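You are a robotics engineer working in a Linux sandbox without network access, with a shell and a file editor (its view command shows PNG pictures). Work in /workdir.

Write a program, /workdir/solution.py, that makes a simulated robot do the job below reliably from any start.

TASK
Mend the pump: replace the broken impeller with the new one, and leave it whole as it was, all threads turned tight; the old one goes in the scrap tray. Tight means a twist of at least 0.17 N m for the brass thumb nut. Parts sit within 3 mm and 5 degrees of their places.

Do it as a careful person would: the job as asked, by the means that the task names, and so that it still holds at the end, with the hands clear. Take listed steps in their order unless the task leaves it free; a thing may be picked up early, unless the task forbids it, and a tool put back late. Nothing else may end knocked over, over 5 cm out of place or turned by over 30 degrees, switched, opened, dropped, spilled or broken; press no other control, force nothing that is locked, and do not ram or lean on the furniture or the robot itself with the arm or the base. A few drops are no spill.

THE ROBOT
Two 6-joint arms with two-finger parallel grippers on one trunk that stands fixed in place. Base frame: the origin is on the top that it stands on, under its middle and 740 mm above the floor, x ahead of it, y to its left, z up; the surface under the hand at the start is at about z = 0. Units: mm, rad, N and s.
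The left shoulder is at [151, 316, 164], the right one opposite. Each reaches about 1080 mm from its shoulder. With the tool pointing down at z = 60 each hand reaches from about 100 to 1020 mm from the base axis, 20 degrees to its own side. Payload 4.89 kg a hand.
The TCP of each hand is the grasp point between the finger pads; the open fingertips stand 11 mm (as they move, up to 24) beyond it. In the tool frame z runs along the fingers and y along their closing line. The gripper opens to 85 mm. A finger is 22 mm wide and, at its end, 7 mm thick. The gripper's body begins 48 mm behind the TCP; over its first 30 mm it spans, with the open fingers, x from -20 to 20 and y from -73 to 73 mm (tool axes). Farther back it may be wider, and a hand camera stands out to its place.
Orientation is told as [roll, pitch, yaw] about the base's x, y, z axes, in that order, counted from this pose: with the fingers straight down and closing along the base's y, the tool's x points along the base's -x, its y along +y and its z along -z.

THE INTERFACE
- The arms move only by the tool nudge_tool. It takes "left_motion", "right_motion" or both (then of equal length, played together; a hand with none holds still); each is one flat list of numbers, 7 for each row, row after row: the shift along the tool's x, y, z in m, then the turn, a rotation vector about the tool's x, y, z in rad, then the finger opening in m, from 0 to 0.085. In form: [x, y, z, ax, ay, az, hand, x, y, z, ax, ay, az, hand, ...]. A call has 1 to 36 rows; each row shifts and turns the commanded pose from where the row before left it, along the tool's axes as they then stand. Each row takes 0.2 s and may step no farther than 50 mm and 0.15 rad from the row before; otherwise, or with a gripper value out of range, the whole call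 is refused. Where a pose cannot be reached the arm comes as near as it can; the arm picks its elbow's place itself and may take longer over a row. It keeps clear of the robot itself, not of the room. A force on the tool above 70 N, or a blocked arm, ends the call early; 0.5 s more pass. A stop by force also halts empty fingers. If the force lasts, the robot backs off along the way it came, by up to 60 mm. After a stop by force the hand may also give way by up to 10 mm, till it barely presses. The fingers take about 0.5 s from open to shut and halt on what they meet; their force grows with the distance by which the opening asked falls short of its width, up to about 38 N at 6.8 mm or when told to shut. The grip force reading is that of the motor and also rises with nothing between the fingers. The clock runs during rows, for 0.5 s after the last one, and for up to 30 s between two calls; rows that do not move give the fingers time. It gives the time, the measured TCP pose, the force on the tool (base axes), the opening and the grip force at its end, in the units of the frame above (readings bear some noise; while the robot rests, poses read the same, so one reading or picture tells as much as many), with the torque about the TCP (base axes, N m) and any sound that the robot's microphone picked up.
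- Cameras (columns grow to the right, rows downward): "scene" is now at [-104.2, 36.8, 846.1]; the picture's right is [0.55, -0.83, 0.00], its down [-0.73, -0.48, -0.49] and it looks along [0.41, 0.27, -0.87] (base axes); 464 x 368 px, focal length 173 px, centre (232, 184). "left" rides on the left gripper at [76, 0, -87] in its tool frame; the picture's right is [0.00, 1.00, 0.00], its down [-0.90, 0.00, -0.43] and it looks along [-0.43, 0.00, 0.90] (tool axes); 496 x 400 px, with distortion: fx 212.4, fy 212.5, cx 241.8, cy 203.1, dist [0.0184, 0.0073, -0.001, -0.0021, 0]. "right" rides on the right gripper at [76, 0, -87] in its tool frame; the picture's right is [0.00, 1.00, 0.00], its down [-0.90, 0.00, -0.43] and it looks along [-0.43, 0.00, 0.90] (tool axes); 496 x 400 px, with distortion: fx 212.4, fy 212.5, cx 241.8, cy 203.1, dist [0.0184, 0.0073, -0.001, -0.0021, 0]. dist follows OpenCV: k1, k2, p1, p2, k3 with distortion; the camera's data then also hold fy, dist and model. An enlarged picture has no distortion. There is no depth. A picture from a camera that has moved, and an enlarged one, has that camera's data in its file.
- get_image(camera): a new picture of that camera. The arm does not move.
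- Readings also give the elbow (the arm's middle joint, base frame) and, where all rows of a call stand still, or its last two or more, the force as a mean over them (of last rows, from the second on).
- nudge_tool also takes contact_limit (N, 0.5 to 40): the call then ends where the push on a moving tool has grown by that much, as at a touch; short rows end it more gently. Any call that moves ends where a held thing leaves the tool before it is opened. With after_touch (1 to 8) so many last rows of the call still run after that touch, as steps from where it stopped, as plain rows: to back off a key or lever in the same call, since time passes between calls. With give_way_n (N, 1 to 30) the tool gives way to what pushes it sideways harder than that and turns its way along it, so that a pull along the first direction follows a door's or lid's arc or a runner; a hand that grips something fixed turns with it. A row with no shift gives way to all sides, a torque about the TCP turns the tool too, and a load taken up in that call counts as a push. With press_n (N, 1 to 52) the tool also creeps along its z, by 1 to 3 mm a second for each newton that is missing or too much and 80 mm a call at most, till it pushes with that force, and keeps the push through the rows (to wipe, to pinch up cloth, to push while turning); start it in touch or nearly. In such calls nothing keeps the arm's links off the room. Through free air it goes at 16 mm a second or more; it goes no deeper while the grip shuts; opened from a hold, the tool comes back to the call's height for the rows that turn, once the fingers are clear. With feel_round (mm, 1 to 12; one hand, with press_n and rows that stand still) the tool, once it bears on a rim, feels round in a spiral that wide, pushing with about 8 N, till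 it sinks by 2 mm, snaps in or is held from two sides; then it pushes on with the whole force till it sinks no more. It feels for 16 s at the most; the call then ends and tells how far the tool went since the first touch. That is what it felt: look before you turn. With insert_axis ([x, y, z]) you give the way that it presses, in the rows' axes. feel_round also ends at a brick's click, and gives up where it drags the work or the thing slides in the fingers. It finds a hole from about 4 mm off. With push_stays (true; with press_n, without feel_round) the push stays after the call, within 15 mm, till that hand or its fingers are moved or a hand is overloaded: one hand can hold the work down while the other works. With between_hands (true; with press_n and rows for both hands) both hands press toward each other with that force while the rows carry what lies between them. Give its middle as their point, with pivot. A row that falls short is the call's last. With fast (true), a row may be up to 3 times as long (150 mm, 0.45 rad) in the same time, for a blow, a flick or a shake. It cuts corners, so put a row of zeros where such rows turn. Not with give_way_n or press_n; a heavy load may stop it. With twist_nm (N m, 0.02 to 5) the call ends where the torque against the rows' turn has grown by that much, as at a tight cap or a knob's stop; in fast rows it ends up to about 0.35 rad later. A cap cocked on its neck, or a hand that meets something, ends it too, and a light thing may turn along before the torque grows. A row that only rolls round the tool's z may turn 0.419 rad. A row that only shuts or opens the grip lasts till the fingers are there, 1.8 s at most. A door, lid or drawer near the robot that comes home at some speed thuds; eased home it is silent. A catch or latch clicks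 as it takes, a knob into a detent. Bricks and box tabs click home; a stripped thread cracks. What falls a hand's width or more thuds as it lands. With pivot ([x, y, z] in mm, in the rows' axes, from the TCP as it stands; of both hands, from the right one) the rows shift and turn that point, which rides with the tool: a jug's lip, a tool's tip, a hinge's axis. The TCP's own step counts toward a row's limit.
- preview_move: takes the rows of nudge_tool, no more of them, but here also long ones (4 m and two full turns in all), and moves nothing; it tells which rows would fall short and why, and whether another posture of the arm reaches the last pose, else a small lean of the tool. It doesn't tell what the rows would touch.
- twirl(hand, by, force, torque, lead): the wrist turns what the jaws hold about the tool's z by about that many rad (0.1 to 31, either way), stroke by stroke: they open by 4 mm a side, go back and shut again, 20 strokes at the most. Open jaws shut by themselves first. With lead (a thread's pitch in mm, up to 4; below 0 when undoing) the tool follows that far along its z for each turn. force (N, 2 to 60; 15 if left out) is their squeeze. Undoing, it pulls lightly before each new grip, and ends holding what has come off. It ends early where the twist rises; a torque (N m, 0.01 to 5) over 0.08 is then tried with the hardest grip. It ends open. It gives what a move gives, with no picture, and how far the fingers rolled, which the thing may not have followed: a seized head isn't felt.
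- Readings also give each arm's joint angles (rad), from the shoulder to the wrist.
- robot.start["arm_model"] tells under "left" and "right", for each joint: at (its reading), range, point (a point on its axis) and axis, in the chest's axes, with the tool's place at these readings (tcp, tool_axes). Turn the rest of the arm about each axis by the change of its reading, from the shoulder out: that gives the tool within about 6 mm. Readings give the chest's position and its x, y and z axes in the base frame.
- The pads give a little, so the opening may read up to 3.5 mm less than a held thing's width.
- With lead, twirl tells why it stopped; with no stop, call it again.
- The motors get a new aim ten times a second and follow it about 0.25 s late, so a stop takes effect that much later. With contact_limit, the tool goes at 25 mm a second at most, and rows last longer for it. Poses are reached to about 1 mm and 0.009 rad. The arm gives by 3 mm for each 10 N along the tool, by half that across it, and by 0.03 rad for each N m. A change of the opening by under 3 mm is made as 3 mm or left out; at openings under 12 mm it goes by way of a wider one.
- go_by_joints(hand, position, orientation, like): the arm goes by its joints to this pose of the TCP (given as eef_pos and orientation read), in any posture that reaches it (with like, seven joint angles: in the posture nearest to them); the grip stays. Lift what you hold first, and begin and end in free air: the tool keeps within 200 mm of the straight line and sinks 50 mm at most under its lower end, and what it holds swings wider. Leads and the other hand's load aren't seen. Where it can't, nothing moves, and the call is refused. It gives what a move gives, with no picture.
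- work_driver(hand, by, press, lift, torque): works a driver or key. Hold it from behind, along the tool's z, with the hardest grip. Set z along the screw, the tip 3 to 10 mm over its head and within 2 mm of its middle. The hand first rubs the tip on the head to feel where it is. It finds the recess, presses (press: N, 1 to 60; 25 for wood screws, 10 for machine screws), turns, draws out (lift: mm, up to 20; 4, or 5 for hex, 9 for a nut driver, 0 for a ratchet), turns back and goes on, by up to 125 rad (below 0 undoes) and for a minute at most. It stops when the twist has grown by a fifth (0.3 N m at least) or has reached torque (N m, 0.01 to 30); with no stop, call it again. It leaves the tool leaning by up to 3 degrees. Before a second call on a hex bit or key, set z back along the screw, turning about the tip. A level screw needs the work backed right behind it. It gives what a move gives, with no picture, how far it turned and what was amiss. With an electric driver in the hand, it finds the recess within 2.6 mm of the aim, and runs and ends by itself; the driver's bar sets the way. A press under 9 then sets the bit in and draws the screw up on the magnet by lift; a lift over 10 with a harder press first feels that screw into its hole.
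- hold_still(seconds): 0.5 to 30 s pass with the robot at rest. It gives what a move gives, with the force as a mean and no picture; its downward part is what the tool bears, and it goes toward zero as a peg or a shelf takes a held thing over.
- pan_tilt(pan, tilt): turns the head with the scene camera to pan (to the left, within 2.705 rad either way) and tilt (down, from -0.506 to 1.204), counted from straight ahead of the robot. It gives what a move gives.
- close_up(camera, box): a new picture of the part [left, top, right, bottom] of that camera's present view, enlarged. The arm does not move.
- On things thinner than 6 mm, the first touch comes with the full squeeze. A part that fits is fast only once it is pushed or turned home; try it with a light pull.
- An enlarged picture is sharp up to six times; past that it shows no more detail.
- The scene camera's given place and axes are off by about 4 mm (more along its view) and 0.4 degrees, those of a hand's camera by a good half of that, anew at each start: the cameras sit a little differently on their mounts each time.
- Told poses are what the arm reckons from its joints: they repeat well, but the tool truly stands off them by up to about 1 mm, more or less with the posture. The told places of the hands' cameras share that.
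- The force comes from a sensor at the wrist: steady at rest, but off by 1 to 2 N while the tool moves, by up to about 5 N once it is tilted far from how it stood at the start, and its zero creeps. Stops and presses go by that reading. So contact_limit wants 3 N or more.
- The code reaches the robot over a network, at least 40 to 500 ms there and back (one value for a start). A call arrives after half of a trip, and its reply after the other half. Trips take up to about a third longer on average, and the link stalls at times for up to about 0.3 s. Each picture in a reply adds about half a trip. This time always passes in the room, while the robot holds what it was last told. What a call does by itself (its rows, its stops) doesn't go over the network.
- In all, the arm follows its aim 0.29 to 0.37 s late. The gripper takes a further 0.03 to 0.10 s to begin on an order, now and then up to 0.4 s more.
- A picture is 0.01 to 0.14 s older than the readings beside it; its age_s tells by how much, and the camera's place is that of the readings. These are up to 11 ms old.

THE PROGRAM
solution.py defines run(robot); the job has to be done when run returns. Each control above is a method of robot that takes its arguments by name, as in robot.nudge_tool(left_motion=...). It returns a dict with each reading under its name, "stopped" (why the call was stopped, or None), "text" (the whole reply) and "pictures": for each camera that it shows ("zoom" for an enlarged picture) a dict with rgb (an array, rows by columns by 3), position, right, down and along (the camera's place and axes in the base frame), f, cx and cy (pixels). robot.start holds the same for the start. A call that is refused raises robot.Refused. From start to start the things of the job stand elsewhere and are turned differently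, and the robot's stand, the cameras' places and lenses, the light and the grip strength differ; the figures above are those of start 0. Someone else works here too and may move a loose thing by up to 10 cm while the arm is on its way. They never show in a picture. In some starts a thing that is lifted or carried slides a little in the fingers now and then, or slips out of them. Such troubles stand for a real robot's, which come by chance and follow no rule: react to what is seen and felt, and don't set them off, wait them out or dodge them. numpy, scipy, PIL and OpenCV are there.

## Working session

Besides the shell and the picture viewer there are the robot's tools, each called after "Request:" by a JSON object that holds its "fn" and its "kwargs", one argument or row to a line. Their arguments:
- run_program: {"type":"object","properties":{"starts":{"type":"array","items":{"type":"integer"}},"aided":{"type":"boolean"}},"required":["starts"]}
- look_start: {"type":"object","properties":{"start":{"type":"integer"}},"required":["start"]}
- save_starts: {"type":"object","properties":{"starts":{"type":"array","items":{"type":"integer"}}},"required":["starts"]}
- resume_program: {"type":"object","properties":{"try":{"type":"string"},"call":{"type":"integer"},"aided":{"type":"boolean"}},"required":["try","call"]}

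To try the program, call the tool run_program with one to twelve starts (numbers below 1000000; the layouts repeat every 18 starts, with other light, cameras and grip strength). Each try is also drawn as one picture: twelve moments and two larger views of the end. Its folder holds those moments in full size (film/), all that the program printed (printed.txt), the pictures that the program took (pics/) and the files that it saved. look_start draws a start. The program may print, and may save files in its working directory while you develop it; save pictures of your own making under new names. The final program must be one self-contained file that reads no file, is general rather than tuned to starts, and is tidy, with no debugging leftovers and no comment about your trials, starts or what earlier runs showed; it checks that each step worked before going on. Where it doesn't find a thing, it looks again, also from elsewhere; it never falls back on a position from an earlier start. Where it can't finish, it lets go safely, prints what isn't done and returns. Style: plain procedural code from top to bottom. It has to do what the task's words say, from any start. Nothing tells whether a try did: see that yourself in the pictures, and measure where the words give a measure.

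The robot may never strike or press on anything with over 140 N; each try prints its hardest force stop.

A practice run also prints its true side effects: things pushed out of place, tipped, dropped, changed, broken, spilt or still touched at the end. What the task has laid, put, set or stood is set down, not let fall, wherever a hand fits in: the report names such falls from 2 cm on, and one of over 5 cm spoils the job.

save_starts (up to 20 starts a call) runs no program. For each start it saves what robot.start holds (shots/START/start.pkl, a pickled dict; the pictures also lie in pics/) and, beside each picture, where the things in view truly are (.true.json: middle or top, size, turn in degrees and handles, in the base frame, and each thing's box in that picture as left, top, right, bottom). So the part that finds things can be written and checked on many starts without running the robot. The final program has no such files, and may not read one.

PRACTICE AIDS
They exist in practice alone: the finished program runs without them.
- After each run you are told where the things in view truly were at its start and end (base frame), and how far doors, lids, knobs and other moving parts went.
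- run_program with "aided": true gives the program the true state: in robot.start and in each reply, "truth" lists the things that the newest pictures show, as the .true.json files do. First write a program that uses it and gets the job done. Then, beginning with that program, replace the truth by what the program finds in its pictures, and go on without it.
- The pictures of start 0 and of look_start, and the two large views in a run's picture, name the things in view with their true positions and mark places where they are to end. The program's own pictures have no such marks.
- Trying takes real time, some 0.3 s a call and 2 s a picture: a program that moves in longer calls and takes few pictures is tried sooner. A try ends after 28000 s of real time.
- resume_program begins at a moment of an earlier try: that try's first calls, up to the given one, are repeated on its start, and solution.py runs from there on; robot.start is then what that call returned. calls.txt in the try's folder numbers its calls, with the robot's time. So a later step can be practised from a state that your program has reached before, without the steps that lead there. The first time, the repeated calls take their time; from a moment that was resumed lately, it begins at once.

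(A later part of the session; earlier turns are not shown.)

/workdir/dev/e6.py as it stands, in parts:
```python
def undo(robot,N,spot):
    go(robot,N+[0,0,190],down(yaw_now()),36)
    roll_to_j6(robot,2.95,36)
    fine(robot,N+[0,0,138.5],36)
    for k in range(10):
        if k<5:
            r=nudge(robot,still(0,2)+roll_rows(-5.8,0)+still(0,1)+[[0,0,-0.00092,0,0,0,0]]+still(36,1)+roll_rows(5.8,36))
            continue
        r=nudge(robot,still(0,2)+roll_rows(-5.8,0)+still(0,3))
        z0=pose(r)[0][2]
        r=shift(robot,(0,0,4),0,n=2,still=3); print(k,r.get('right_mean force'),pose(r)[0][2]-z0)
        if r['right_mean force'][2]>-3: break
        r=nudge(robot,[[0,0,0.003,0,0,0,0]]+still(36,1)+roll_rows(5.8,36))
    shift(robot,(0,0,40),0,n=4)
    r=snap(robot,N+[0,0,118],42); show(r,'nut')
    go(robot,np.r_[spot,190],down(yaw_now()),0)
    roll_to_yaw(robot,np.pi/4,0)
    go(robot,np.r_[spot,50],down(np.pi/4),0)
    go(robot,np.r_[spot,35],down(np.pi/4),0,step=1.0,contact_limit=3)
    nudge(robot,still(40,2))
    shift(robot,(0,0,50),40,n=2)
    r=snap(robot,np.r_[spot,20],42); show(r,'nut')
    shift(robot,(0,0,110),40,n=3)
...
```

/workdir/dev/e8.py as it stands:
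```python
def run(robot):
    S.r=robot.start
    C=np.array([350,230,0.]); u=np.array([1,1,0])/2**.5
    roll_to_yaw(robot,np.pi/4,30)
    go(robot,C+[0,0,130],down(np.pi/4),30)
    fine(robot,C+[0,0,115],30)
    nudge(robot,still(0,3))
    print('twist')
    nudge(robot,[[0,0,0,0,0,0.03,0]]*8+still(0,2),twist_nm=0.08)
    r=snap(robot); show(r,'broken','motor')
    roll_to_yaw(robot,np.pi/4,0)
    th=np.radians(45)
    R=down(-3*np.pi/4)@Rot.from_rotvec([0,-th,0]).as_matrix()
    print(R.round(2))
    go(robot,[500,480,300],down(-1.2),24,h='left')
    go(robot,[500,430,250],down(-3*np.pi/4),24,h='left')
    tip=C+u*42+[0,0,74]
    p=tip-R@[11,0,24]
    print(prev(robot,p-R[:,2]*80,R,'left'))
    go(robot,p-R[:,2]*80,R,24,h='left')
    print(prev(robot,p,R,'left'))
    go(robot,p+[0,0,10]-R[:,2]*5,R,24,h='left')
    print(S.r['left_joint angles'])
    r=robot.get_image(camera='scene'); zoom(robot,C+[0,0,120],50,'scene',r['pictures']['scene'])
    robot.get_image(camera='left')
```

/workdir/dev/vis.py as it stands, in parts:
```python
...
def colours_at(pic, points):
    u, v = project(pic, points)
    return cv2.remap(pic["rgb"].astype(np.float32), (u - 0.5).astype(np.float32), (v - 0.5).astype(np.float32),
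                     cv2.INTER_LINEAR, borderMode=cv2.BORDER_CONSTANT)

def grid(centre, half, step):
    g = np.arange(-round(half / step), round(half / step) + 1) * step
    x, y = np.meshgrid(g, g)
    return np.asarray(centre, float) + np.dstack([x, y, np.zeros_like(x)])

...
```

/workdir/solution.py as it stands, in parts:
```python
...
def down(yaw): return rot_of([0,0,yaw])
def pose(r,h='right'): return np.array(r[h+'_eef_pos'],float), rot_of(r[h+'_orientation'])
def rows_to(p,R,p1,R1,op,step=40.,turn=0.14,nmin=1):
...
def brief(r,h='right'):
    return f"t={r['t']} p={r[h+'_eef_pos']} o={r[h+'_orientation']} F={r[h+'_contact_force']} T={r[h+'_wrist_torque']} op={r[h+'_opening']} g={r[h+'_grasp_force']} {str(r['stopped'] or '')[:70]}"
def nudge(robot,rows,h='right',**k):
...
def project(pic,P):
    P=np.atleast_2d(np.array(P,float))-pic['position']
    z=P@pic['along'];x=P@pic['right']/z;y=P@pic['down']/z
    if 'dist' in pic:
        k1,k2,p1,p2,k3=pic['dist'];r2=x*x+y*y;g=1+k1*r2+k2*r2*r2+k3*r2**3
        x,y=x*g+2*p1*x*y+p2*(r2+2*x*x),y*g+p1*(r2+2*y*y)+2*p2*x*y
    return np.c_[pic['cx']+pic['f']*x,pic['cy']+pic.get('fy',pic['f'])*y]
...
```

```bash
cd /workdir; cat > dev/t4.py <<'E'
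import sys,pickle,glob,time; sys.path.insert(0,'dev')
from vis import *
np.set_printoptions(precision=2,suppress=True,linewidth=200)
ims=[]
def green(v): return (v[...,1]>1.06*v[...,0]+1)&(v[...,1]>1.04*v[...,2]+1)
for s in [0,1,2,3,5,6,10,12,13,15,16,17]:
    L=pickle.load(open(f'runs/014_start{s}/log.pkl','rb'))
    pic=L[0]['pic']; th={t['name']:t for t in L[0]['truth']}
    C=np.array({3:[350,301],15:[350,301],17:[315,265]}.get(s,[350,230]),float); u=np.array([1,1])/2**.5; w=np.array([-1,1])/2**.5
    v=cv2.GaussianBlur(colours_at(pic,grid([330,230,11],400,2.0)),(0,0),1); g=green(v)
    b=np.median(v[g],0)
    def col(p,z,r):
        c=np.median(colours_at(pic,grid([*p,z],r,1.0)).reshape(-1,3),0); c2=c/b*np.array([60,95,65]); return c2.round(),np.round([c2[1]/c2[0],c2[2]/c2[0]],2)
    print(s,'board',b.round(),np.round([b[0]/b[1],b[2]/b[1]],2),'imp',*col(th['new impeller']['centre'][:2],20,10),'nut',*col(C+54*u,125,8),'wood',*col(C-220*w,0,20),'grey',*col(C-20*w,110,4),'tray',*col(C+[212,141],15,25))
    o=v.copy(); o[g]=o[g]*.5+[0,120,0]; ims.append(o[::-1,:,::-1].astype(np.uint8))
cv2.imwrite('pics/t4.png',np.vstack([np.hstack(ims[i:i+4]) for i in (0,4,8)]))
ims=[]
for s in range(18):
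    pic=pickle.load(open(f'shots/{s}/start.pkl','rb'))['pictures']['scene']
    v=cv2.GaussianBlur(colours_at(pic,grid([400,150,11],650,5.0)),(0,0),1); g=green(v)
    o=v.copy(); o[g]=o[g]*.5+[0,120,0]; ims.append(o[::-1,:,::-1].astype(np.uint8))
cv2.imwrite('pics/t4b.png',np.vstack([np.hstack(ims[i:i+6]) for i in (0,6,12)]))
E
python3 dev/t4.py
```

```text
0 board [ 87. 106.  77.] [0.82 0.73] imp [119. 132.  95.] [1.11 0.8 ] nut [168. 158.  58.] [0.94 0.35] wood [156. 149.  90.] [0.95 0.58] grey [113. 131. 114.] [1.16 1.  ] tray [173. 146. 114.] [0.84 0.66]
1 board [ 92. 118.  88.] [0.78 0.75] imp [108. 119.  85.] [1.11 0.79] nut [159. 149.  56.] [0.94 0.35] wood [155. 149.  91.] [0.96 0.59] grey [111. 129. 111.] [1.17 1.01] tray [164. 131. 102.] [0.8  0.62]
2 board [ 90. 119.  88.] [0.76 0.74] imp [123. 135.  94.] [1.1  0.77] nut [137. 125.  44.] [0.91 0.32] wood [160. 155.  97.] [0.97 0.61] grey [119. 141. 122.] [1.18 1.03] tray [145.  77.  54.] [0.53 0.37]
3 board [70. 91. 67.] [0.77 0.73] imp [93. 98. 65.] [1.05 0.69] nut [166. 150.  53.] [0.91 0.32] wood [158. 148.  89.] [0.94 0.56] grey [111. 129. 112.] [1.16 1.01] tray [167. 134. 100.] [0.8 0.6]
5 board [101. 128.  96.] [0.78 0.75] imp [135. 153. 110.] [1.13 0.81] nut [150. 144.  55.] [0.96 0.37] wood [151. 151.  91.] [1.  0.6] grey [107. 128. 109.] [1.19 1.02] tray [151. 126. 102.] [0.83 0.68]
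6 board [ 87. 115.  90.] [0.76 0.78] imp [112. 125.  93.] [1.12 0.83] nut [154. 141.  50.] [0.92 0.32] wood [143. 135.  81.] [0.95 0.57] grey [110. 127. 107.] [1.15 0.97] tray [168. 134.  99.] [0.8  0.59]
10 board [ 76. 101.  80.] [0.74 0.79] imp [140. 151. 107.] [1.08 0.76] nut [172. 153.  54.] [0.89 0.31] wood [168. 158.  96.] [0.94 0.57] grey [123. 142. 122.] [1.15 0.99] tray [181. 137. 101.] [0.75 0.56]
12 board [101. 128.  97.] [0.79 0.75] imp [136. 152. 110.] [1.12 0.81] nut [142. 137.  55.] [0.96 0.39] wood [147. 143.  90.] [0.98 0.61] grey [112. 132. 113.] [1.17 1.01] tray [150. 120.  93.] [0.8  0.62]
13 board [ 81. 107.  79.] [0.75 0.74] imp [124. 136.  98.] [1.1  0.79] nut [139. 129.  47.] [0.93 0.34] wood [160. 154.  97.] [0.96 0.61] grey [118. 137. 119.] [1.16 1.01] tray [153.  78.  62.] [0.51 0.4 ]
15 board [72. 90. 65.] [0.8  0.72] imp [124. 135.  97.] [1.09 0.78] nut [151. 136.  48.] [0.9  0.32] wood [153. 142.  86.] [0.93 0.57] grey [116. 133. 115.] [1.15 1.  ] tray [163. 113.  90.] [0.69 0.55]
16 board [70. 88. 65.] [0.8  0.73] imp [139. 148. 107.] [1.07 0.77] nut [166. 151.  56.] [0.91 0.34] wood [163. 153.  95.] [0.94 0.58] grey [124. 143. 127.] [1.15 1.02] tray [170. 111.  85.] [0.65 0.5 ]
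17 board [ 75. 103.  83.] [0.73 0.81] imp [146. 157. 114.] [1.08 0.78] nut [139. 126.  45.] [0.9  0.32] wood [156. 146.  90.] [0.94 0.58] grey [120. 137. 117.] [1.14 0.97] tray [144.  74.  57.] [0.51 0.39]
```

View /workdir/pics/t4.png

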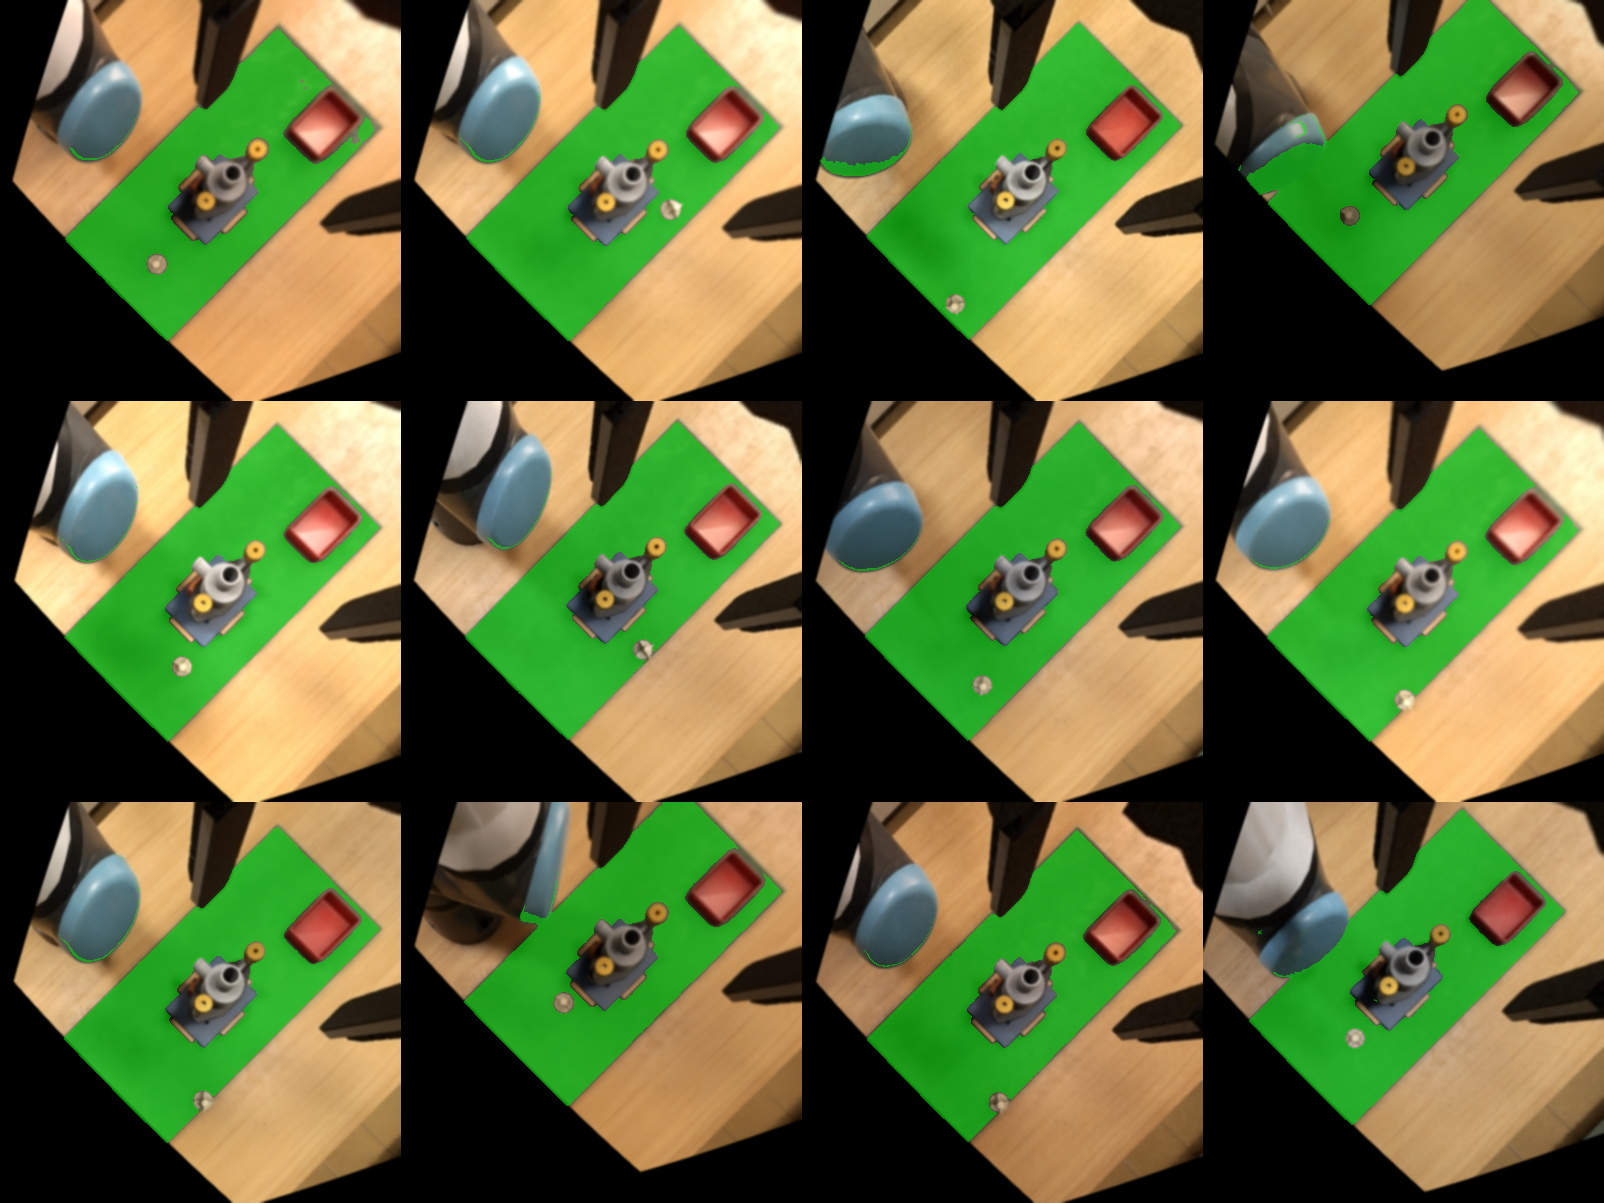

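View /workdir/pics/t4b.png

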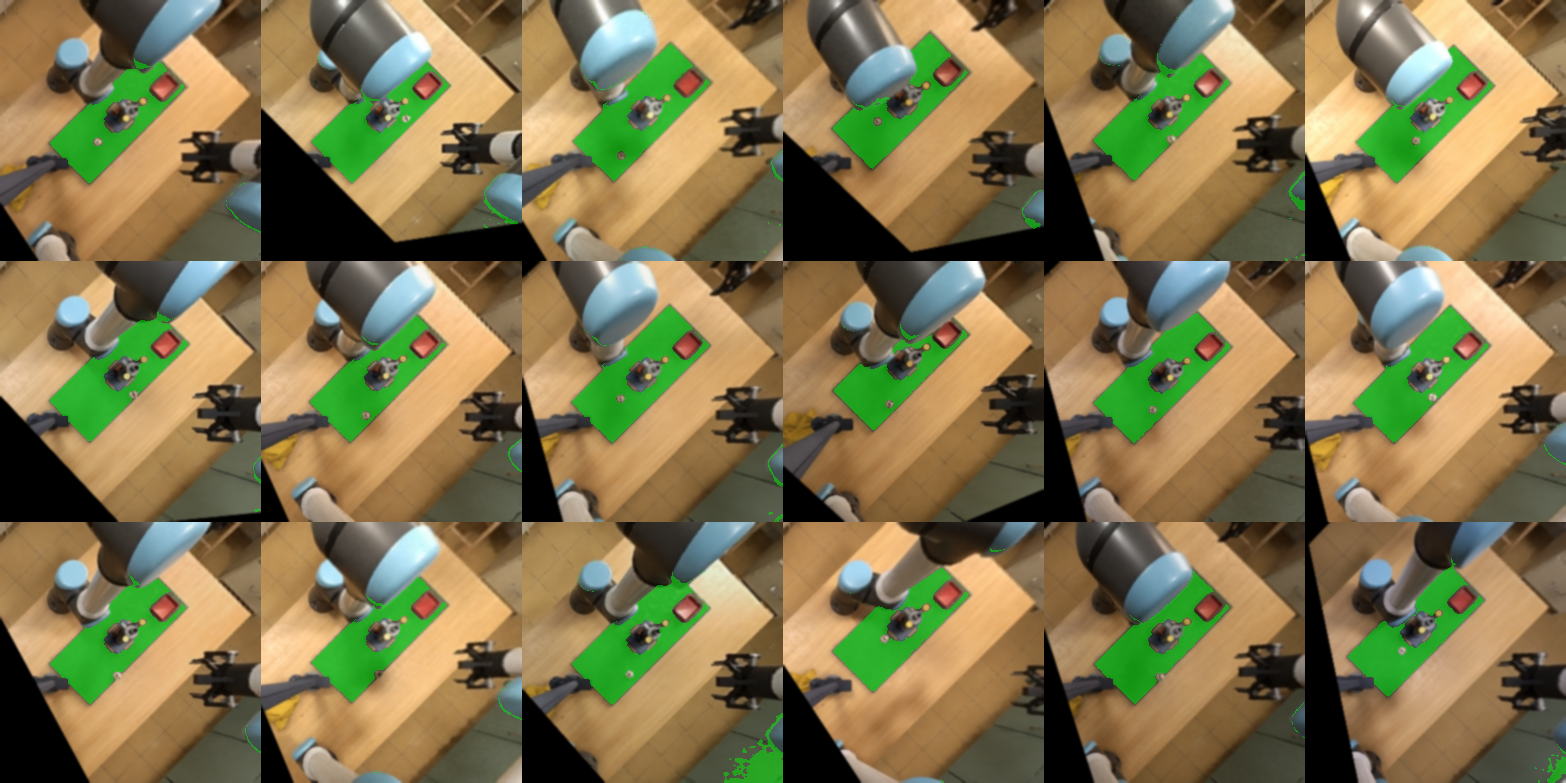

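```bash
cd /workdir; cat > dev/main.py <<'E'
"""Mend the pump: nuts off, housing off, old impeller to the tray, new one on, housing on, nuts tight.

The left hand does the work and finds everything with its own camera. The right hand holds the motor
down while the old impeller is pulled. Lengths are in mm, heights are over the table, and the place of
a part is the middle of its foot.
"""
from types import SimpleNamespace

import cv2
import numpy as np
from scipy.ndimage import gaussian_filter1d
from scipy.optimize import least_squares
from scipy.spatial.transform import Rotation

UP = np.array([0.0, 0.0, 1.0])
TOOL_DOWN = np.diag([-1.0, 1.0, -1.0])
ARM_OFFSET = 134.0      # the hand stands this far beside the plane of its arm
WRIST_LIMIT = 2.9
STROKE = 2 * WRIST_LIMIT
GIVE = 0.3              # mm for each N along the tool
TIP = 23.6              # shut fingertips beyond the TCP
CAMERA_OUT = 76.0
RIGHT_REST = np.array([380.0, -260.0, 320.0])

BOARD_TOP = 11.0
TRAY_FLOOR = 15.0
FLANGE_TOP = 74.0
EAR_TOP = 108.0
THREAD_START = 114.0
STUD_TOP = 118.0
CLEAR = 142.0           # whatever is above this clears the whole pump
STUDS = (54.0, -49.0)   # from the shaft along the pump's heading
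PITCH = 1.0
TIGHT = 0.17

# circles: (radius, height) of the level circles that a thing shows. edge: the one that is measured, with
# the weights of log red, green and blue that rise across it outward. tint: green / red and blue / red.
# grip: height of the TCP over the foot. opening and width: of the fingers before and in the grip.
NUT = SimpleNamespace(name="nut", circles=[(12, 17), (3, 17)], edge=(3.0, 17, (1, 1, -0.5)), tint=(0.79, 0.33),
                      radius=12.5, height=17, grip=29.5, opening=38, width=24.5)
HOUSING = SimpleNamespace(name="housing", circles=[(10.6, 61), (13.5, 61), (30, 36)], edge=(10.6, 61, (0.5, 0.5, 0.5)),
                          tint=(1.0, 1.0), radius=62, height=61, grip=64.0, opening=46, width=28.3)
IMPELLER = SimpleNamespace(name="new impeller", circles=[(19, 3), (6.5, 26)], edge=(19.0, 3, (-1.5, 0, 0)),
                           tint=(0.95, 0.78), radius=19, height=26, grip=42.0, opening=30, width=13.7)
OLD_IMPELLER = SimpleNamespace(**{**vars(IMPELLER), "name": "old impeller", "tint": (0.7, 0.42)})
EAR = SimpleNamespace(name="ear", circles=[(3.3, 34), (9, 34)], edge=(3.3, 34, (0.5, 0.5, 0.5)))
SEAL = SimpleNamespace(name="seal", circles=[(22, 3), (24.7, 3)], edge=(24.7, 2, (-1, 1, 0)))
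STUD = SimpleNamespace(name="stud", circles=[(2.2, 0), (3, -1)], edge=None)
BOARD_COLOUR = np.array([60.0, 82.0, 65.0])


class Trouble(Exception):
    """A step did not work."""


class Dropped(Trouble):
    """A part has left the fingers."""


# ---------------------------------------------------------------- geometry

def way(angle):
    return np.array([np.cos(angle), np.sin(angle), 0.0])


def bearing(vector):
    return np.arctan2(vector[1], vector[0])


def wrap(angle):
    return (angle + np.pi) % (2 * np.pi) - np.pi


def at(place, z):
    return np.array([place[0], place[1], z], float)


def apart(a, b):
    return np.linalg.norm((np.asarray(a) - b)[..., :2], axis=-1)


def upright(yaw):
    """Tool axes with the fingers down and the camera looking toward yaw."""
    return Rotation.from_euler("z", yaw).as_matrix() @ TOOL_DOWN


def stud_place(job, which, z):
    return at(job.shaft + STUDS[which] * way(job.heading), z)


# ---------------------------------------------------------------- motion

def pose(job, hand="left"):
    axes = Rotation.from_euler("xyz", job.reading[hand + "_orientation"]).as_matrix() @ TOOL_DOWN
    return np.array(job.reading[hand + "_eef_pos"]) - job.level * UP, axes


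def height(job):
    return pose(job)[0][2]


def tool_yaw(job):
    return bearing(-pose(job)[1][:, 0])


def push(job, hand="left"):
    """The force with which the tool bears downward."""
    return job.reading.get(hand + "_mean force", job.reading[hand + "_contact_force"])[2]


def twist(job):
    return job.reading["left_wrist_torque"][2]


def rest_rows(count):
    return [[0.0] * 6] * count


def roll_rows(angle, most=0.415):
    count = int(np.ceil(abs(angle) / most))
    return [[0, 0, 0, 0, 0, angle / count] for _ in range(count)]


def line_rows(job, position, axes, step, hand="left"):
    start, now = pose(job, hand)
    turn = Rotation.from_matrix(now.T @ axes).as_rotvec()
    count = int(np.ceil(max(1, np.linalg.norm(position - start) / step, np.linalg.norm(turn) / 0.14)))
    rows = []
    for _ in range(count):
        rows.append([*(now.T @ (position - start) / count), *(turn / count)])
        now = now @ Rotation.from_rotvec(turn / count).as_matrix()
    return rows


def rise_rows(job, by, step, hand="left"):
    position, axes = pose(job, hand)
    return line_rows(job, position + by * UP, axes, step, hand)


def play(job, rows, hand="left", **limits):
    """Play rows of shift and turn with the hand's present opening; tell whether they were stopped."""
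    for first in range(0, len(rows), 36):
        motion = [[*np.divide(row[:3], 1000), *row[3:], job.opening[hand] / 1000] for row in rows[first:first + 36]]
        job.reading = job.robot.nudge_tool(**{hand + "_motion": np.ravel(motion).tolist()}, **limits)
        if job.held and job.reading["left_opening"] < job.held.width - 6:
            name, job.held = job.held.name, None
            raise Dropped(f"the {name} left the fingers")
        if job.reading["stopped"]:
            return True
    return False


def move(job, position, axes=None, hand="left", step=40.0, pause=0):
    """A straight move through free air."""
    axes = upright(tool_yaw(job)) if axes is None else axes
    stopped = play(job, line_rows(job, position, axes, step, hand) + rest_rows(pause), hand)
    if stopped or np.linalg.norm(pose(job, hand)[0] - position) > 6:
        raise Trouble(f"the {hand} hand did not get to {np.round(position)}")


def roll_wrist(job, angle):
    play(job, roll_rows(job.reading["left_joint angles"][6] - angle))


def arm_swing(job, place):
    """The yaw that the left tool has over this place when its wrist joint is at zero."""
    return bearing(place - job.base) + np.arcsin(min(1.0, ARM_OFFSET / apart(place, job.base)))


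def safe_height(job):
    return CLEAR + (job.held.grip if job.held else TIP + 10)


def travel(job, position, yaw, pause=0):
    """Rise clear of the pump, turn the hand, go across and come down to the position."""
    over = max(safe_height(job), position[2])
    if height(job) < safe_height(job) - 5:
        move(job, at(pose(job)[0], safe_height(job)))
    swing = arm_swing(job, position)
    wrist = np.clip(wrap(yaw - swing), -WRIST_LIMIT, WRIST_LIMIT)
    if abs(wrist - job.reading["left_joint angles"][6]) > 0.5:
        roll_wrist(job, wrist)
    if position[2] < over:
        move(job, at(position, over), upright(swing + wrist))
    move(job, position, upright(swing + wrist), pause=pause)


def settle(job, target, yaw, point=np.zeros(3)):
    """Bring a point that rides with the tool to the target, as closely as the joints allow."""
    for _ in range(5):
        position, axes = pose(job)
        miss = target - position - axes @ point
        if np.hypot(*miss[:2]) < 0.3 and abs(miss[2]) < 0.7 and np.abs(axes - upright(yaw)).max() < 0.008:
            return
        move(job, target - upright(yaw) @ point, upright(yaw), step=10.0)


def feel_down(job, lowest, near=8.0, limit=4.0):
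    """Lower the left hand, slowly over the last stretch; give the height at which it touches, or None."""
    way_down = height(job) - lowest
    quick = max(0.0, way_down - near)
    rows = (rise_rows(job, -quick, 3.0) if quick else []) + rise_rows(job, quick - way_down, 1.0)
    free = push(job)
    if play(job, rows, contact_limit=limit):
        return height(job) + GIVE * (push(job) - free)
    return None


def set_fingers(job, opening, hand="left"):
    if hand == "left":
        job.held = None
    job.opening[hand] = opening
    play(job, rest_rows(3), hand)


def grip(job, part):
    set_fingers(job, 0)
    if abs(job.reading["left_opening"] - part.width) > 2.5:
        set_fingers(job, part.opening)
        raise Trouble(f"the fingers missed the {part.name}")
    job.held = part


def clear_yaw(job, foot, part, choices=None):
    """The yaw at which the hand, gripping the part at this place, stays farthest from everything else."""
    ahead, left = way(job.heading), way(job.heading + np.pi / 2)
    pump = [(0, 0, 40, 135), (40, 0, 28, 125), (-40, 0, 28, 125), (0, 40, 22, 110)]
    pump += [(a, b, 45, 20) for a in (-45, 0, 45) for b in (-22, 22)]
    things = [(job.shaft + a * ahead + b * left, radius, top) for a, b, radius, top in pump]
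    things += [(job.base, 110, 400), (np.zeros(3), 70, 900)]
    things += [thing for thing in job.lying.values() if apart(thing[0], foot) > 8]
    half = part.opening / 2
    hand = [(0, 0, 45, 48), (CAMERA_OUT, 0, 35, 55)]
    hand += [(0, side * y, radius, bottom) for side in (-1, 1)
             for y, radius, bottom in ((half + 4, 12, -24), (half + 20, 18, 0), (45, 28, 25))]

    def merit(yaw):
        gaps = [apart(foot + upright(yaw) @ [x, y, 0], place) - radius - size
                for x, y, radius, bottom in hand for place, size, top in things
                if top + 5 > foot[2] + part.grip + bottom]
        wrist = wrap(yaw - arm_swing(job, foot))
        return min(gaps + [25.0]) - 100 * (abs(wrist) > WRIST_LIMIT - 0.2) - abs(wrap(yaw - job.heading))

    return max(job.heading + np.arange(24) * np.pi / 12 if choices is None else choices, key=merit)


# ---------------------------------------------------------------- pictures

def frame_of(pic):
    return np.column_stack([pic["right"], pic["down"], pic["along"]])


def with_frame(pic, position, frame):
    return {**pic, "position": position, "right": frame[:, 0], "down": frame[:, 1], "along": frame[:, 2]}


def corrected(job, pic):
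    """A picture of the left hand with its camera's true place and a neutral colour cast."""
    frame = frame_of(pic)
    pic = with_frame(pic, pic["position"] - job.level * UP + frame @ job.lens[:3],
                     frame @ Rotation.from_rotvec(job.lens[3:6]).as_matrix())
    scale = 1 + job.lens[6]
    return {**pic, "f": pic["f"] * scale, "fy": pic.get("fy", pic["f"]) * scale,
            "rgb": (pic["rgb"] * job.gains).astype(np.float32)}


def picture(job):
    return corrected(job, job.robot.get_image(camera="left")["pictures"]["left"])


def close_up(job, centre, radius):
    """An enlarged picture of the left hand that shows a level disc."""
    position, axes = pose(job)
    view = with_frame(job.robot.start["pictures"]["left"], position + axes @ job.mount[0], axes @ job.mount[1])
    u, v = project(view, [centre + radius * way(a) for a in np.arange(12) * np.pi / 6])
    rows, columns = view["rgb"].shape[:2]
    share = np.clip(max(np.ptp(u) / columns, np.ptp(v) / rows), 1 / 6, 0.9)
    left = np.clip((u.min() + u.max() - share * columns) / 2, 0, columns * (1 - share))
    top = np.clip((v.min() + v.max() - share * rows) / 2, 0, rows * (1 - share))
    box = [int(left), int(top), int(left + share * columns), int(top + share * rows)]
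    return corrected(job, job.robot.close_up(camera="left", box=box)["pictures"]["zoom"])


def project(pic, points):
    d = np.asarray(points, float) - pic["position"]
    depth = np.maximum(d @ pic["along"], 1.0)
    x, y = d @ pic["right"] / depth, d @ pic["down"] / depth
    if "dist" in pic:
        k1, k2, p1, p2, k3 = pic["dist"]
        r2 = np.minimum(x * x + y * y, 4.0)
        g = 1 + r2 * (k1 + r2 * (k2 + r2 * k3))
        x, y = x * g + 2 * p1 * x * y + p2 * (r2 + 2 * x * x), y * g + p1 * (r2 + 2 * y * y) + 2 * p2 * x * y
    return pic["cx"] + pic["f"] * x, pic["cy"] + pic.get("fy", pic["f"]) * y


def colours_at(pic, points):
    u, v = project(pic, points)
    return cv2.remap(pic["rgb"].astype(np.float32), np.float32(u - 0.5), np.float32(v - 0.5), cv2.INTER_LINEAR)


def grid(centre, half, step):
    line = np.arange(-round(half / step), round(half / step) + 1) * step
    x, y = np.meshgrid(line, line)
    return centre + np.dstack([x, y, np.zeros_like(x)])


def top_view(pic, places):
    return cv2.GaussianBlur(colours_at(pic, places), (0, 0), 1.0)


def is_green(view):
    return (view[..., 1] > 1.06 * view[..., 0] + 1) & (view[..., 1] > 1.04 * view[..., 2] + 1)


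def has_tint(view, tint):
    red = view[..., 0] + 1
    return (np.abs(view[..., 1] / red - tint[0]) < 0.13) & (np.abs(view[..., 2] / red - tint[1]) < 0.17) & (red > 25)


def largest_patch(mask):
    _, labels, stats, _ = cv2.connectedComponentsWithStats(np.uint8(mask))
    return mask & (labels == 1 + np.argmax(stats[1:, cv2.CC_STAT_AREA])) if mask.any() else mask


def circle_scores(pic, places, step, circles):
    """For each place, from -1 to 1, how well the picture's edges follow the circles of a thing standing there."""
    total = 0.0
    for radius, z in circles:
        gy, gx = np.gradient(np.log(top_view(pic, places + z * UP) + 20), axis=(0, 1))
        power = (gx * gx + gy * gy).sum(2) + 0.04 ** 2
        size = int(radius / step) + 3
        y, x = np.mgrid[-size:size + 1, -size:size + 1]
        band = np.exp(-0.5 * ((np.hypot(x, y) - radius / step) / 0.7) ** 2)
        twice = 2 * np.arctan2(y, x)
        total = total + (cv2.filter2D((gx * gx - gy * gy).sum(2) / power, -1, band * np.cos(twice))
                         + cv2.filter2D((2 * gx * gy).sum(2) / power, -1, band * np.sin(twice))) / band.sum()
    return total / len(circles)


def fit_edge(pic, foot, edge):
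    """Refine a place by the edge of one circle; also give the share of that edge which is seen."""
    radius, z, weights = edge
    rays = np.array([way(a) for a in np.arange(90) * np.pi / 45])
    terms = np.column_stack([rays[:, :2], np.ones(len(rays))])
    offsets = np.linspace(-1, 1, 41)
    for _ in range(3):
        shade = np.log(colours_at(pic, foot + z * UP + rays[:, None] * (radius + offsets)[:, None]) + 20) @ weights
        slope = gaussian_filter1d(shade, 3, axis=1, order=1, mode="nearest")
        found = offsets[slope.argmax(1)]
        clear = (slope.max(1) > 0.004) & (np.abs(found) < 1)
        fit = np.zeros(3)
        for spread in (0.5, 0.3, 0.2, 0.12, 0.12):
            trust = clear / (1 + ((found - terms @ fit) / spread) ** 2) ** 2
            fit = np.linalg.solve(terms.T @ (trust[:, None] * terms) + 0.1 * np.eye(3), terms.T @ (trust * found))
        foot = foot + at(fit, 0)
    return foot, np.mean(clear & (np.abs(found - terms @ fit) < 0.25))


def locate(pic, thing, guess, reach):
    """The exact place of a thing that stands within reach of the guess, or None."""
    size = max(radius for radius, _ in thing.circles)
    step = np.clip(size / 30, 0.1, 0.4)
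    places = grid(guess, reach + size + 2, step)
    scores = np.where(apart(places, guess) <= reach, circle_scores(pic, places, step, thing.circles), -1)
    foot = places[np.unravel_index(scores.argmax(), scores.shape)]
    if scores.max() < 0.2:
        return None
    if thing.edge is None:
        return foot
    foot, seen = fit_edge(pic, foot, thing.edge)
    return foot if seen > 0.35 else None


def look_at(job, thing, guess, reach):
    radius, z = thing.circles[0]
    pic = close_up(job, guess + z * UP, radius + reach + 6)
    return locate(pic, thing, guess, reach), pic


def measure(job, thing, guess, reach=6.0):
    """The place of a thing on the pump, with its height, from two opposite sides."""
    z = thing.circles[0][1]
    lines = []
    for wrist in np.array([-0.5, 0.5, -0.25, 0.75]) * np.pi * np.sign(-job.reading["left_joint angles"][6] + 1e-9):
        travel(job, at(guess, max(guess[2] + z + 55, CLEAR + 28)), arm_swing(job, guess) + wrist, pause=2)
        foot, pic = look_at(job, thing, guess, reach)
        if foot is not None:
            ray = foot + z * UP - pic["position"]
            lines.append((pic["position"], np.eye(3) - np.outer(ray, ray) / (ray @ ray)))
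        if len(lines) == 2:
            return np.linalg.solve(sum(across for _, across in lines), sum(across @ eye for eye, across in lines)) - z * UP
    raise Trouble(f"the {thing.name} is not seen on the pump")


def measure_stud(job, which):
    """The tip of a stud, seen from straight above with the hand on either side of it."""
    guess = stud_place(job, which, STUD_TOP)
    found = []
    for yaw in job.heading + np.array([0.5, -0.5, 0.2, -0.8]) * np.pi:
        travel(job, at(guess + CAMERA_OUT * way(yaw), CLEAR + 28), yaw, pause=2)
        tip, _ = look_at(job, STUD, guess, 4.0)
        for other in found:
            if tip is not None and apart(tip, other) < 1.0:
                return (tip + other) / 2
        found += [] if tip is None else [tip]
    raise Trouble("a stud is not seen")


# ---------------------------------------------------------------- finding the work

def find_board(job):
    """The middle of the green board and the way in which it runs, by the head camera."""
    places = grid(at(job.base, BOARD_TOP), 800, 5.0)
    pic = job.robot.start["pictures"]["scene"]
    for pan in (0.6, 0.0, 1.2, -0.6, None):
        green = is_green(top_view(pic, places)) & (apart(places, job.base) < 800)
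        board = places[largest_patch(green)][:, :2]
        if len(board) * 25 > 60000:
            middle, (width, length), angle = cv2.minAreaRect(np.float32(board))
            along = way(np.radians(angle) + (length > width) * np.pi / 2)
            return at(middle, BOARD_TOP), bearing(along * np.sign(along[:2] @ middle))
        if pan is not None:
            job.reading = job.robot.pan_tilt(pan=pan, tilt=1.0)
            pic = job.robot.get_image(camera="scene")["pictures"]["scene"]
    raise Trouble("the work board is not seen")


def spot_pump(pic, around):
    """The shaft and heading of the pump, roughly, by its housing between two nuts; or None."""
    places = grid(at(around, 0), 300, 1.0)
    housing = circle_scores(pic, places + FLANGE_TOP * UP, 1.0, HOUSING.circles)
    nuts = cv2.dilate(circle_scores(pic, places + EAR_TOP * UP, 1.0, NUT.circles), np.ones((5, 5)))
    best = (0.5, None)
    for heading in np.arange(120) * np.pi / 60:
        shifted = [np.roll(nuts, np.round(-stud * way(heading)[1::-1]).astype(int), (0, 1)) for stud in STUDS]
        scores = (housing + shifted[0] + shifted[1]) / 3
        if scores.max() > best[0]:
            best = (scores.max(), (places[np.unravel_index(scores.argmax(), scores.shape)], heading))
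    return best[1]


def find_pump(job):
    job.board, job.along = find_board(job)
    for shift, turn in ((0, 0), (0, np.pi), (180, 0), (-120, 0)):
        over = job.board + shift * way(job.along)
        travel(job, at(over, 300), job.along + turn, pause=1)
        pic = picture(job)
        view = top_view(pic, grid(over, 300, 3.0))
        found = spot_pump(pic, over)
        if found and is_green(view).any():
            gains = BOARD_COLOUR / np.median(view[is_green(view)], axis=0)
            job.gains = gains / gains.mean()
            job.shaft, job.heading = found
            return
    raise Trouble("the pump is not seen")


def take_level(job):
    """Touch the top of a nut, so that heights count from the table on which the pump stands."""
    set_fingers(job, 0)
    top = stud_place(job, 0, EAR_TOP + NUT.height + TIP)
    travel(job, top + 20 * UP, job.heading)
    touch = feel_down(job, top[2] - 10, near=16)
    if touch is None:
        raise Trouble("there is no nut where one was seen")
    job.level = touch - top[2]
    set_fingers(job, 85)


def calibrate(job):
    """Look at the nuts and the inlet from all round; solve for their places and the camera's errors together."""
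    things = [NUT, NUT, HOUSING]
    feet = np.array([stud_place(job, 0, EAR_TOP), stud_place(job, 1, EAR_TOP), at(job.shaft, FLANGE_TOP)])
    tops = feet + np.array([thing.height * UP for thing in things])
    sights = []
    for wrist, z, out in ((2.4, 185, 0), (0.8, 185, 0), (-0.8, 185, 0), (-2.4, 185, 0), (-1.6, 270, 60), (1.6, 270, 60)):
        yaw = arm_swing(job, job.shaft) + wrist
        travel(job, at(job.shaft + out * way(yaw), z), yaw, pause=2)
        pic = close_up(job, tops.mean(0), 76)
        for index, thing in enumerate(things):
            foot = locate(pic, thing, feet[index], 10.0)
            if foot is not None:
                frame = frame_of(pic)
                sights.append((index, pic["position"], frame, frame.T @ (foot + thing.height * UP - pic["position"])))
    if len(sights) < 13:
        raise Trouble("the pump is not seen clearly")

    def misses(x):
        points, out = x[7:].reshape(3, 3), []
        for index, eye, frame, ray in sights:
            eye = eye + frame @ x[:3]
            ray = frame @ Rotation.from_rotvec(x[3:6]).apply(ray * [1, 1, 1 + x[6]])
            out += list((eye + ray * (points[index, 2] - eye[2]) / ray[2] - points[index])[:2] / 0.1)
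        spacing = apart(points[0], points[1]) - (STUDS[0] - STUDS[1])
        return np.r_[out, x[:3] / 3, x[3:6] / 0.005, x[6] / 0.01, (points - tops)[:, 2] / 0.3, spacing / 0.1]

    fit = least_squares(misses, np.r_[np.zeros(7), tops.ravel()], loss="soft_l1", x_scale="jac")
    if np.median(np.abs(fit.fun)) > 2:
        raise Trouble("the views of the pump do not agree")
    job.lens = fit.x[:7]
    one, other, inlet = fit.x[7:].reshape(3, 3)
    if apart(one, inlet) < apart(other, inlet):
        one, other = other, one
    take_studs(job, one, other)


def take_studs(job, first, second):
    job.heading = bearing(first - second)
    job.shaft = at((first + second) / 2 - np.mean(STUDS) * way(job.heading), 0)


def spot_part(job, pic, part, around, floor=BOARD_TOP):
    """Rough places of upright parts of this kind in a picture, the likeliest first."""
    places = grid(at(around, floor), 260, 1.0)
    scores = circle_scores(pic, places, 1.0, part.circles)
    radius, z = max(part.circles)
    tinted = cv2.blur(np.float32(has_tint(top_view(pic, places + z * UP), part.tint)), (int(1.4 * radius),) * 2)
    scores = np.where((tinted > 0.4) & (apart(places, job.shaft) > 60), scores, 0)
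    found = []
    while scores.max() > 0.45 and len(found) < 3:
        found.append(places[np.unravel_index(scores.argmax(), scores.shape)])
        scores[apart(places, found[-1]) < 2 * radius] = 0
    return found


def spot_tray(job, pic, around):
    """The middle of the red tray's floor, or None."""
    places = grid(at(around, TRAY_FLOOR + 12), 330, 2.0)
    view = top_view(pic, places)
    red = (view[..., 0] > 1.65 * view[..., 1]) & (view[..., 0] > 1.5 * view[..., 2]) & (view[..., 0] > 30)
    tray = places[largest_patch(red & (apart(places, job.shaft) > 90))][:, :2]
    if len(tray) < 200:
        return None
    middle, size, _ = cv2.minAreaRect(np.float32(tray))
    return at(middle, TRAY_FLOOR) if 75 < min(size) < 105 and 100 < max(size) < 130 else None


def survey(job):
    """Look along the board both ways: note the bare board, the new impeller and the tray."""
    job.map = grid(at(job.shaft, BOARD_TOP), 330, 3.0)
    job.bare = np.zeros(job.map.shape[:2], bool)
    for yaw in (job.along, job.along + np.pi):
        travel(job, at(job.shaft + 50 * way(yaw), 290), yaw, pause=1)
        pic = picture(job)
        job.bare |= is_green(top_view(pic, job.map))
        for place in spot_part(job, pic, IMPELLER, job.shaft)[:1]:
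            job.lying.setdefault("new impeller", (place, IMPELLER.radius, BOARD_TOP + IMPELLER.height))
        tray = spot_tray(job, pic, job.shaft)
        if tray is not None:
            job.lying.setdefault("tray", (tray, 68, 33))


def free_spot(job, part):
    """A bare place on the board for a part; the housing keeps off the side from which the right hand comes."""
    room = 3.0 * cv2.distanceTransform(np.uint8(job.bare), cv2.DIST_L2, 5) - part.radius
    for place, radius, _ in job.lying.values():
        room = np.minimum(room, apart(job.map, place) - radius - part.radius)
    ahead = (job.map - job.shaft) @ way(job.along)
    allowed = (apart(job.map, job.shaft) > 115 + part.radius) & (apart(job.map, job.base) > 300)
    if part is HOUSING:
        allowed &= ahead > 0
    merit = np.where(allowed, np.minimum(room, 45) - 0.1 * apart(job.map, job.shaft), -np.inf)
    if part is not HOUSING:
        merit -= 15 * (ahead > 0)
    best = np.unravel_index(merit.argmax(), merit.shape)
    if not allowed[best] or room[best] < 3:
        raise Trouble(f"there is no room on the board for the {part.name}")
    return job.map[best]


# ---------------------------------------------------------------- handling parts

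def lift(job):
    """Raise a gripped part off its place, gently at first."""
    if play(job, rise_rows(job, 10, 2.0), contact_limit=7):
        raise Trouble(f"the {job.held.name} does not come free")
    move(job, at(pose(job)[0], safe_height(job)), step=25.0)


def put_down(job, spot, yaw):
    """Set the held part down at a spot and leave it; False where something is in the way."""
    part = job.held
    rest = spot[2] + part.grip
    travel(job, at(spot, rest + 40), yaw)
    touch = feel_down(job, rest - 8, near=16)
    if touch is None or touch > rest + 12:
        move(job, at(spot, safe_height(job)))
        return False
    set_fingers(job, part.opening)
    move(job, at(spot, height(job) + 50))
    return True


def lay_aside(job, key):
    part = job.held
    for _ in range(3):
        spot = free_spot(job, part)
        yaw = clear_yaw(job, spot, part, [tool_yaw(job)] if part is HOUSING else None)
        if put_down(job, spot, yaw):
            job.lying[key] = (spot, part.radius, BOARD_TOP + part.height)
            return
        job.bare &= apart(job.map, spot) > 40
    raise Trouble(f"the {part.name} could not be set down")


def ears_of(pic, foot, guess=None):
    """The housing's two ear holes, the one on the longer arm first; or None."""
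    if guess is None:
        places = grid(foot, 70, 0.5)
        scores = cv2.dilate(circle_scores(pic, places, 0.5, EAR.circles), np.ones((5, 5)))
        headings = np.arange(360) * np.pi / 180
        index = [np.round(140 + 2 * stud * np.array([np.sin(headings), np.cos(headings)])).astype(int) for stud in STUDS]
        guess = headings[np.argmax(scores[tuple(index[0])] + scores[tuple(index[1])])]
    ears = [locate(pic, EAR, foot + stud * way(guess), 3.0) for stud in STUDS]
    if ears[0] is None or ears[1] is None or abs(apart(*ears) - (STUDS[0] - STUDS[1])) > 2:
        return None
    return ears


def find_part(job, part, key):
    """Find a loose part, first where it was last; give its exact place, with the hand over it and turned to grip."""
    last = [job.lying.pop(key)[0]] if key in job.lying else []
    viewpoints = last + [job.shaft + a * way(job.along) + b * way(job.along + np.pi / 2)
                         for a, b in ((-170, -40), (0, -130), (170, 0), (0, 60))]
    job.opening["left"] = 85
    for viewpoint in viewpoints:
        travel(job, at(viewpoint + 30 * way(job.along), 230), job.along, pause=1)
        places = spot_part(job, picture(job), part, viewpoint)
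        for place in sorted(places, key=lambda place: apart(place, viewpoint)):
            yaw = clear_yaw(job, place, part)
            if part is HOUSING:
                ears = ears_of(close_up(job, place + 34 * UP, 75), place)
                if ears is None:
                    continue
                yaw = clear_yaw(job, place, part, bearing(ears[0] - ears[1]) + np.array([0, np.pi]))
            travel(job, place + (part.grip + 55) * UP, yaw, pause=2)
            foot, _ = look_at(job, part, place, 12.0)
            if foot is not None:
                return foot, ears if part is HOUSING else None
    raise Trouble(f"the {part.name} is not seen")


def held_points(job, part, guess):
    """Where the held part's foot is in the tool's axes (for the housing: the feet of its ears), or None."""
    position, axes = pose(job)
    points = position + guess @ axes.T
    thing = EAR if part is HOUSING else part
    radius, z = thing.circles[0]
    pic = close_up(job, points.mean(0) + z * UP, apart(points[0], points[-1]) / 2 + radius + 8)
    found = [locate(pic, thing, point, 3.0) for point in points]
    return None if any(point is None for point in found) else (np.array(found) - position) @ axes


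def fetch(job, part, key):
    """Pick a loose part up; give the points by which it is held, as held_points does."""
    foot, ears = find_part(job, part, key)
    job.lying[key] = (foot, part.radius, BOARD_TOP + part.height)
    yaw = tool_yaw(job)
    job.opening["left"] = part.opening
    move(job, foot + (part.grip + 30) * UP, pause=1)
    if play(job, rise_rows(job, -28, 4.0), contact_limit=5):
        raise Trouble(f"something is in the way of the grip on the {part.name}")
    settle(job, foot + part.grip * UP, yaw)
    grip(job, part)
    position, axes = pose(job)
    guess = [foot] if ears is None else [foot + stud * way(bearing(ears[0] - ears[1])) for stud in STUDS]
    points = held_points(job, part, (np.array(guess) - position) @ axes)
    if points is None:
        set_fingers(job, part.opening)
        raise Trouble(f"the {part.name} does not sit right in the fingers")
    lift(job)
    del job.lying[key]
    return points


def check_hold(job, points):
    now = held_points(job, job.held, points)
    if now is None or np.abs(now - points).max() > 0.5:
        raise Trouble(f"the {job.held.name} has slid in the fingers")


def keep_trying(job, key, step, *arguments):
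    """Do a step; after trouble, set down what is held and begin the step again."""
    for tries_left in range(5, -1, -1):
        try:
            return step(job, *arguments)
        except Trouble as trouble:
            print(f"{trouble}")
            if not tries_left:
                raise
        try:
            if job.held:
                lay_aside(job, key)
        except Dropped as trouble:
            print(f"{trouble}")


# ---------------------------------------------------------------- taking the pump apart

def unscrew_nut(job, which):
    foot = measure(job, NUT, stud_place(job, which, EAR_TOP))
    job.opening["left"] = NUT.opening
    travel(job, foot + (NUT.grip + 25) * UP, arm_swing(job, foot) - WRIST_LIMIT)
    settle(job, foot + NUT.grip * UP, tool_yaw(job))
    free, still = push(job), twist(job)
    risen = foot[2]
    for _ in range(14):
        grip(job, NUT)
        play(job, roll_rows(-STROKE) + rest_rows(2))
        if abs(twist(job) - still) < 0.1:
            risen += PITCH * STROKE / (2 * np.pi)
        if risen > THREAD_START - 0.5:
            play(job, rise_rows(job, 4, 2.0) + rest_rows(3))
            if push(job) - free > -2.5:
                return lift(job)
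            play(job, rise_rows(job, -4, 2.0))
        job.held, job.opening["left"] = None, NUT.opening - 2
        play(job, rest_rows(2) + rise_rows(job, min(risen, THREAD_START) + NUT.grip - height(job), 2.0) + roll_rows(STROKE))
    raise Trouble("a nut does not come off")


def take_nut_off(job, which):
    unscrew_nut(job, which)
    lay_aside(job, f"nut {which}")


def take_housing_off(job):
    foot = measure(job, HOUSING, at(job.shaft, FLANGE_TOP))
    job.opening["left"] = HOUSING.opening
    travel(job, foot + (HOUSING.grip + 30) * UP, job.heading)
    settle(job, foot + HOUSING.grip * UP, job.heading)
    grip(job, HOUSING)
    lift(job)
    lay_aside(job, "housing")


def hold_motor(job):
    """Lean the right fingertips on the flange, either side of the nearer stud."""
    inward = job.heading if way(job.heading) @ way(job.along) > 0 else job.heading + np.pi
    axes = upright(inward) @ Rotation.from_rotvec([0, -np.pi / 4, 0]).as_matrix()
    touch = at(job.shaft - 42 * way(inward), FLANGE_TOP) - axes @ [11, 0, 24]
    back = touch - 80 * axes[:, 2] + 6 * UP
    job.opening["right"] = 24
    job.retreat = [touch + 6 * UP, back, back + 90 * UP]
    for position in job.retreat[::-1]:
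        move(job, position, axes, "right", step=30.0)
    free = push(job, "right")
    if not play(job, rise_rows(job, -12, 1.0, "right"), "right", contact_limit=5):
        raise Trouble("the right hand does not meet the flange")
    for _ in range(8):
        if push(job, "right") - free > 22:
            return
        play(job, rise_rows(job, -2, 1.0, "right") + rest_rows(2), "right")
    raise Trouble("the right hand cannot hold the motor down")


def release_motor(job):
    while job.retreat:
        move(job, job.retreat.pop(0), pose(job, "right")[1], "right", step=30.0)
    move(job, RIGHT_REST, upright(0), "right")


def pull_old_impeller(job):
    job.shaft = at(measure(job, SEAL, at(job.shaft, FLANGE_TOP)), 0)
    hub = at(job.shaft, FLANGE_TOP + OLD_IMPELLER.grip)
    job.opening["left"] = OLD_IMPELLER.opening
    travel(job, at(hub, safe_height(job)), job.along + np.pi)
    hold_motor(job)
    yaw = tool_yaw(job)
    move(job, hub + 12 * UP, step=20.0)
    settle(job, hub, yaw)
    free = push(job)
    grip(job, OLD_IMPELLER)
    for _ in range(16):
        play(job, rise_rows(job, 2, 1.0) + rest_rows(2))
        if height(job) > hub[2] + 7 and push(job) - free > -3:
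            lift(job)
            return release_motor(job)
    raise Trouble("the old impeller does not come off")


def scrap_old_impeller(job):
    last = [job.lying["tray"][0]] if "tray" in job.lying else []
    for viewpoint in last + [job.shaft + a * way(job.along) for a in (220, 100, -200)]:
        travel(job, at(viewpoint + 50 * way(job.along), 220), job.along, pause=1)
        tray = spot_tray(job, picture(job), viewpoint)
        if tray is not None:
            job.lying["tray"] = (tray, 68, 33)
            if put_down(job, tray, clear_yaw(job, tray, OLD_IMPELLER)):
                return
    raise Trouble("the scrap tray is not found")


# ---------------------------------------------------------------- putting it together

def fit_impeller(job):
    seat = at(measure(job, SEAL, at(job.shaft, FLANGE_TOP)), FLANGE_TOP)
    job.shaft = at(seat, 0)
    points = fetch(job, IMPELLER, "new impeller")
    travel(job, seat + (22 + IMPELLER.grip) * UP, job.heading, pause=1)
    settle(job, seat + 18 * UP, job.heading, points[0])
    check_hold(job, points)
    free = push(job)
    touch = feel_down(job, seat[2] + points[0, 2] - 3, near=21)
    if touch is None or touch - points[0, 2] > seat[2] + 4:
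        raise Trouble("the new impeller does not go onto the shaft")
    for _ in range(12):
        play(job, rise_rows(job, -2, 1.0) + rest_rows(2))
        if "snap" in job.reading["text"] or push(job) - free > 45:
            break
    play(job, rise_rows(job, GIVE * (push(job) - free), 2.0) + rest_rows(2))
    for _ in range(6):
        play(job, rise_rows(job, 1.5, 1.0) + rest_rows(2))
        if push(job) - free < -6:
            break
    else:
        raise Trouble("the new impeller does not hold on the shaft")
    play(job, rise_rows(job, GIVE * (push(job) - free), 2.0))
    set_fingers(job, IMPELLER.opening)


def fit_housing(job):
    take_studs(job, measure_stud(job, 0), measure_stud(job, 1))
    points = fetch(job, HOUSING, "housing")
    middle = points.mean(0)
    yaw = job.heading - bearing(upright(0) @ (points[0] - points[1]))
    seat = (stud_place(job, 0, FLANGE_TOP) + stud_place(job, 1, FLANGE_TOP)) / 2
    travel(job, at(job.shaft, safe_height(job)), yaw)
    settle(job, at(seat, STUD_TOP + 4), yaw, middle)
    check_hold(job, points)
    touch = feel_down(job, STUD_TOP + middle[2] - 6, near=10, limit=6)
    if touch is None:
        touch = feel_down(job, seat[2] + middle[2] - 5, near=12, limit=6)
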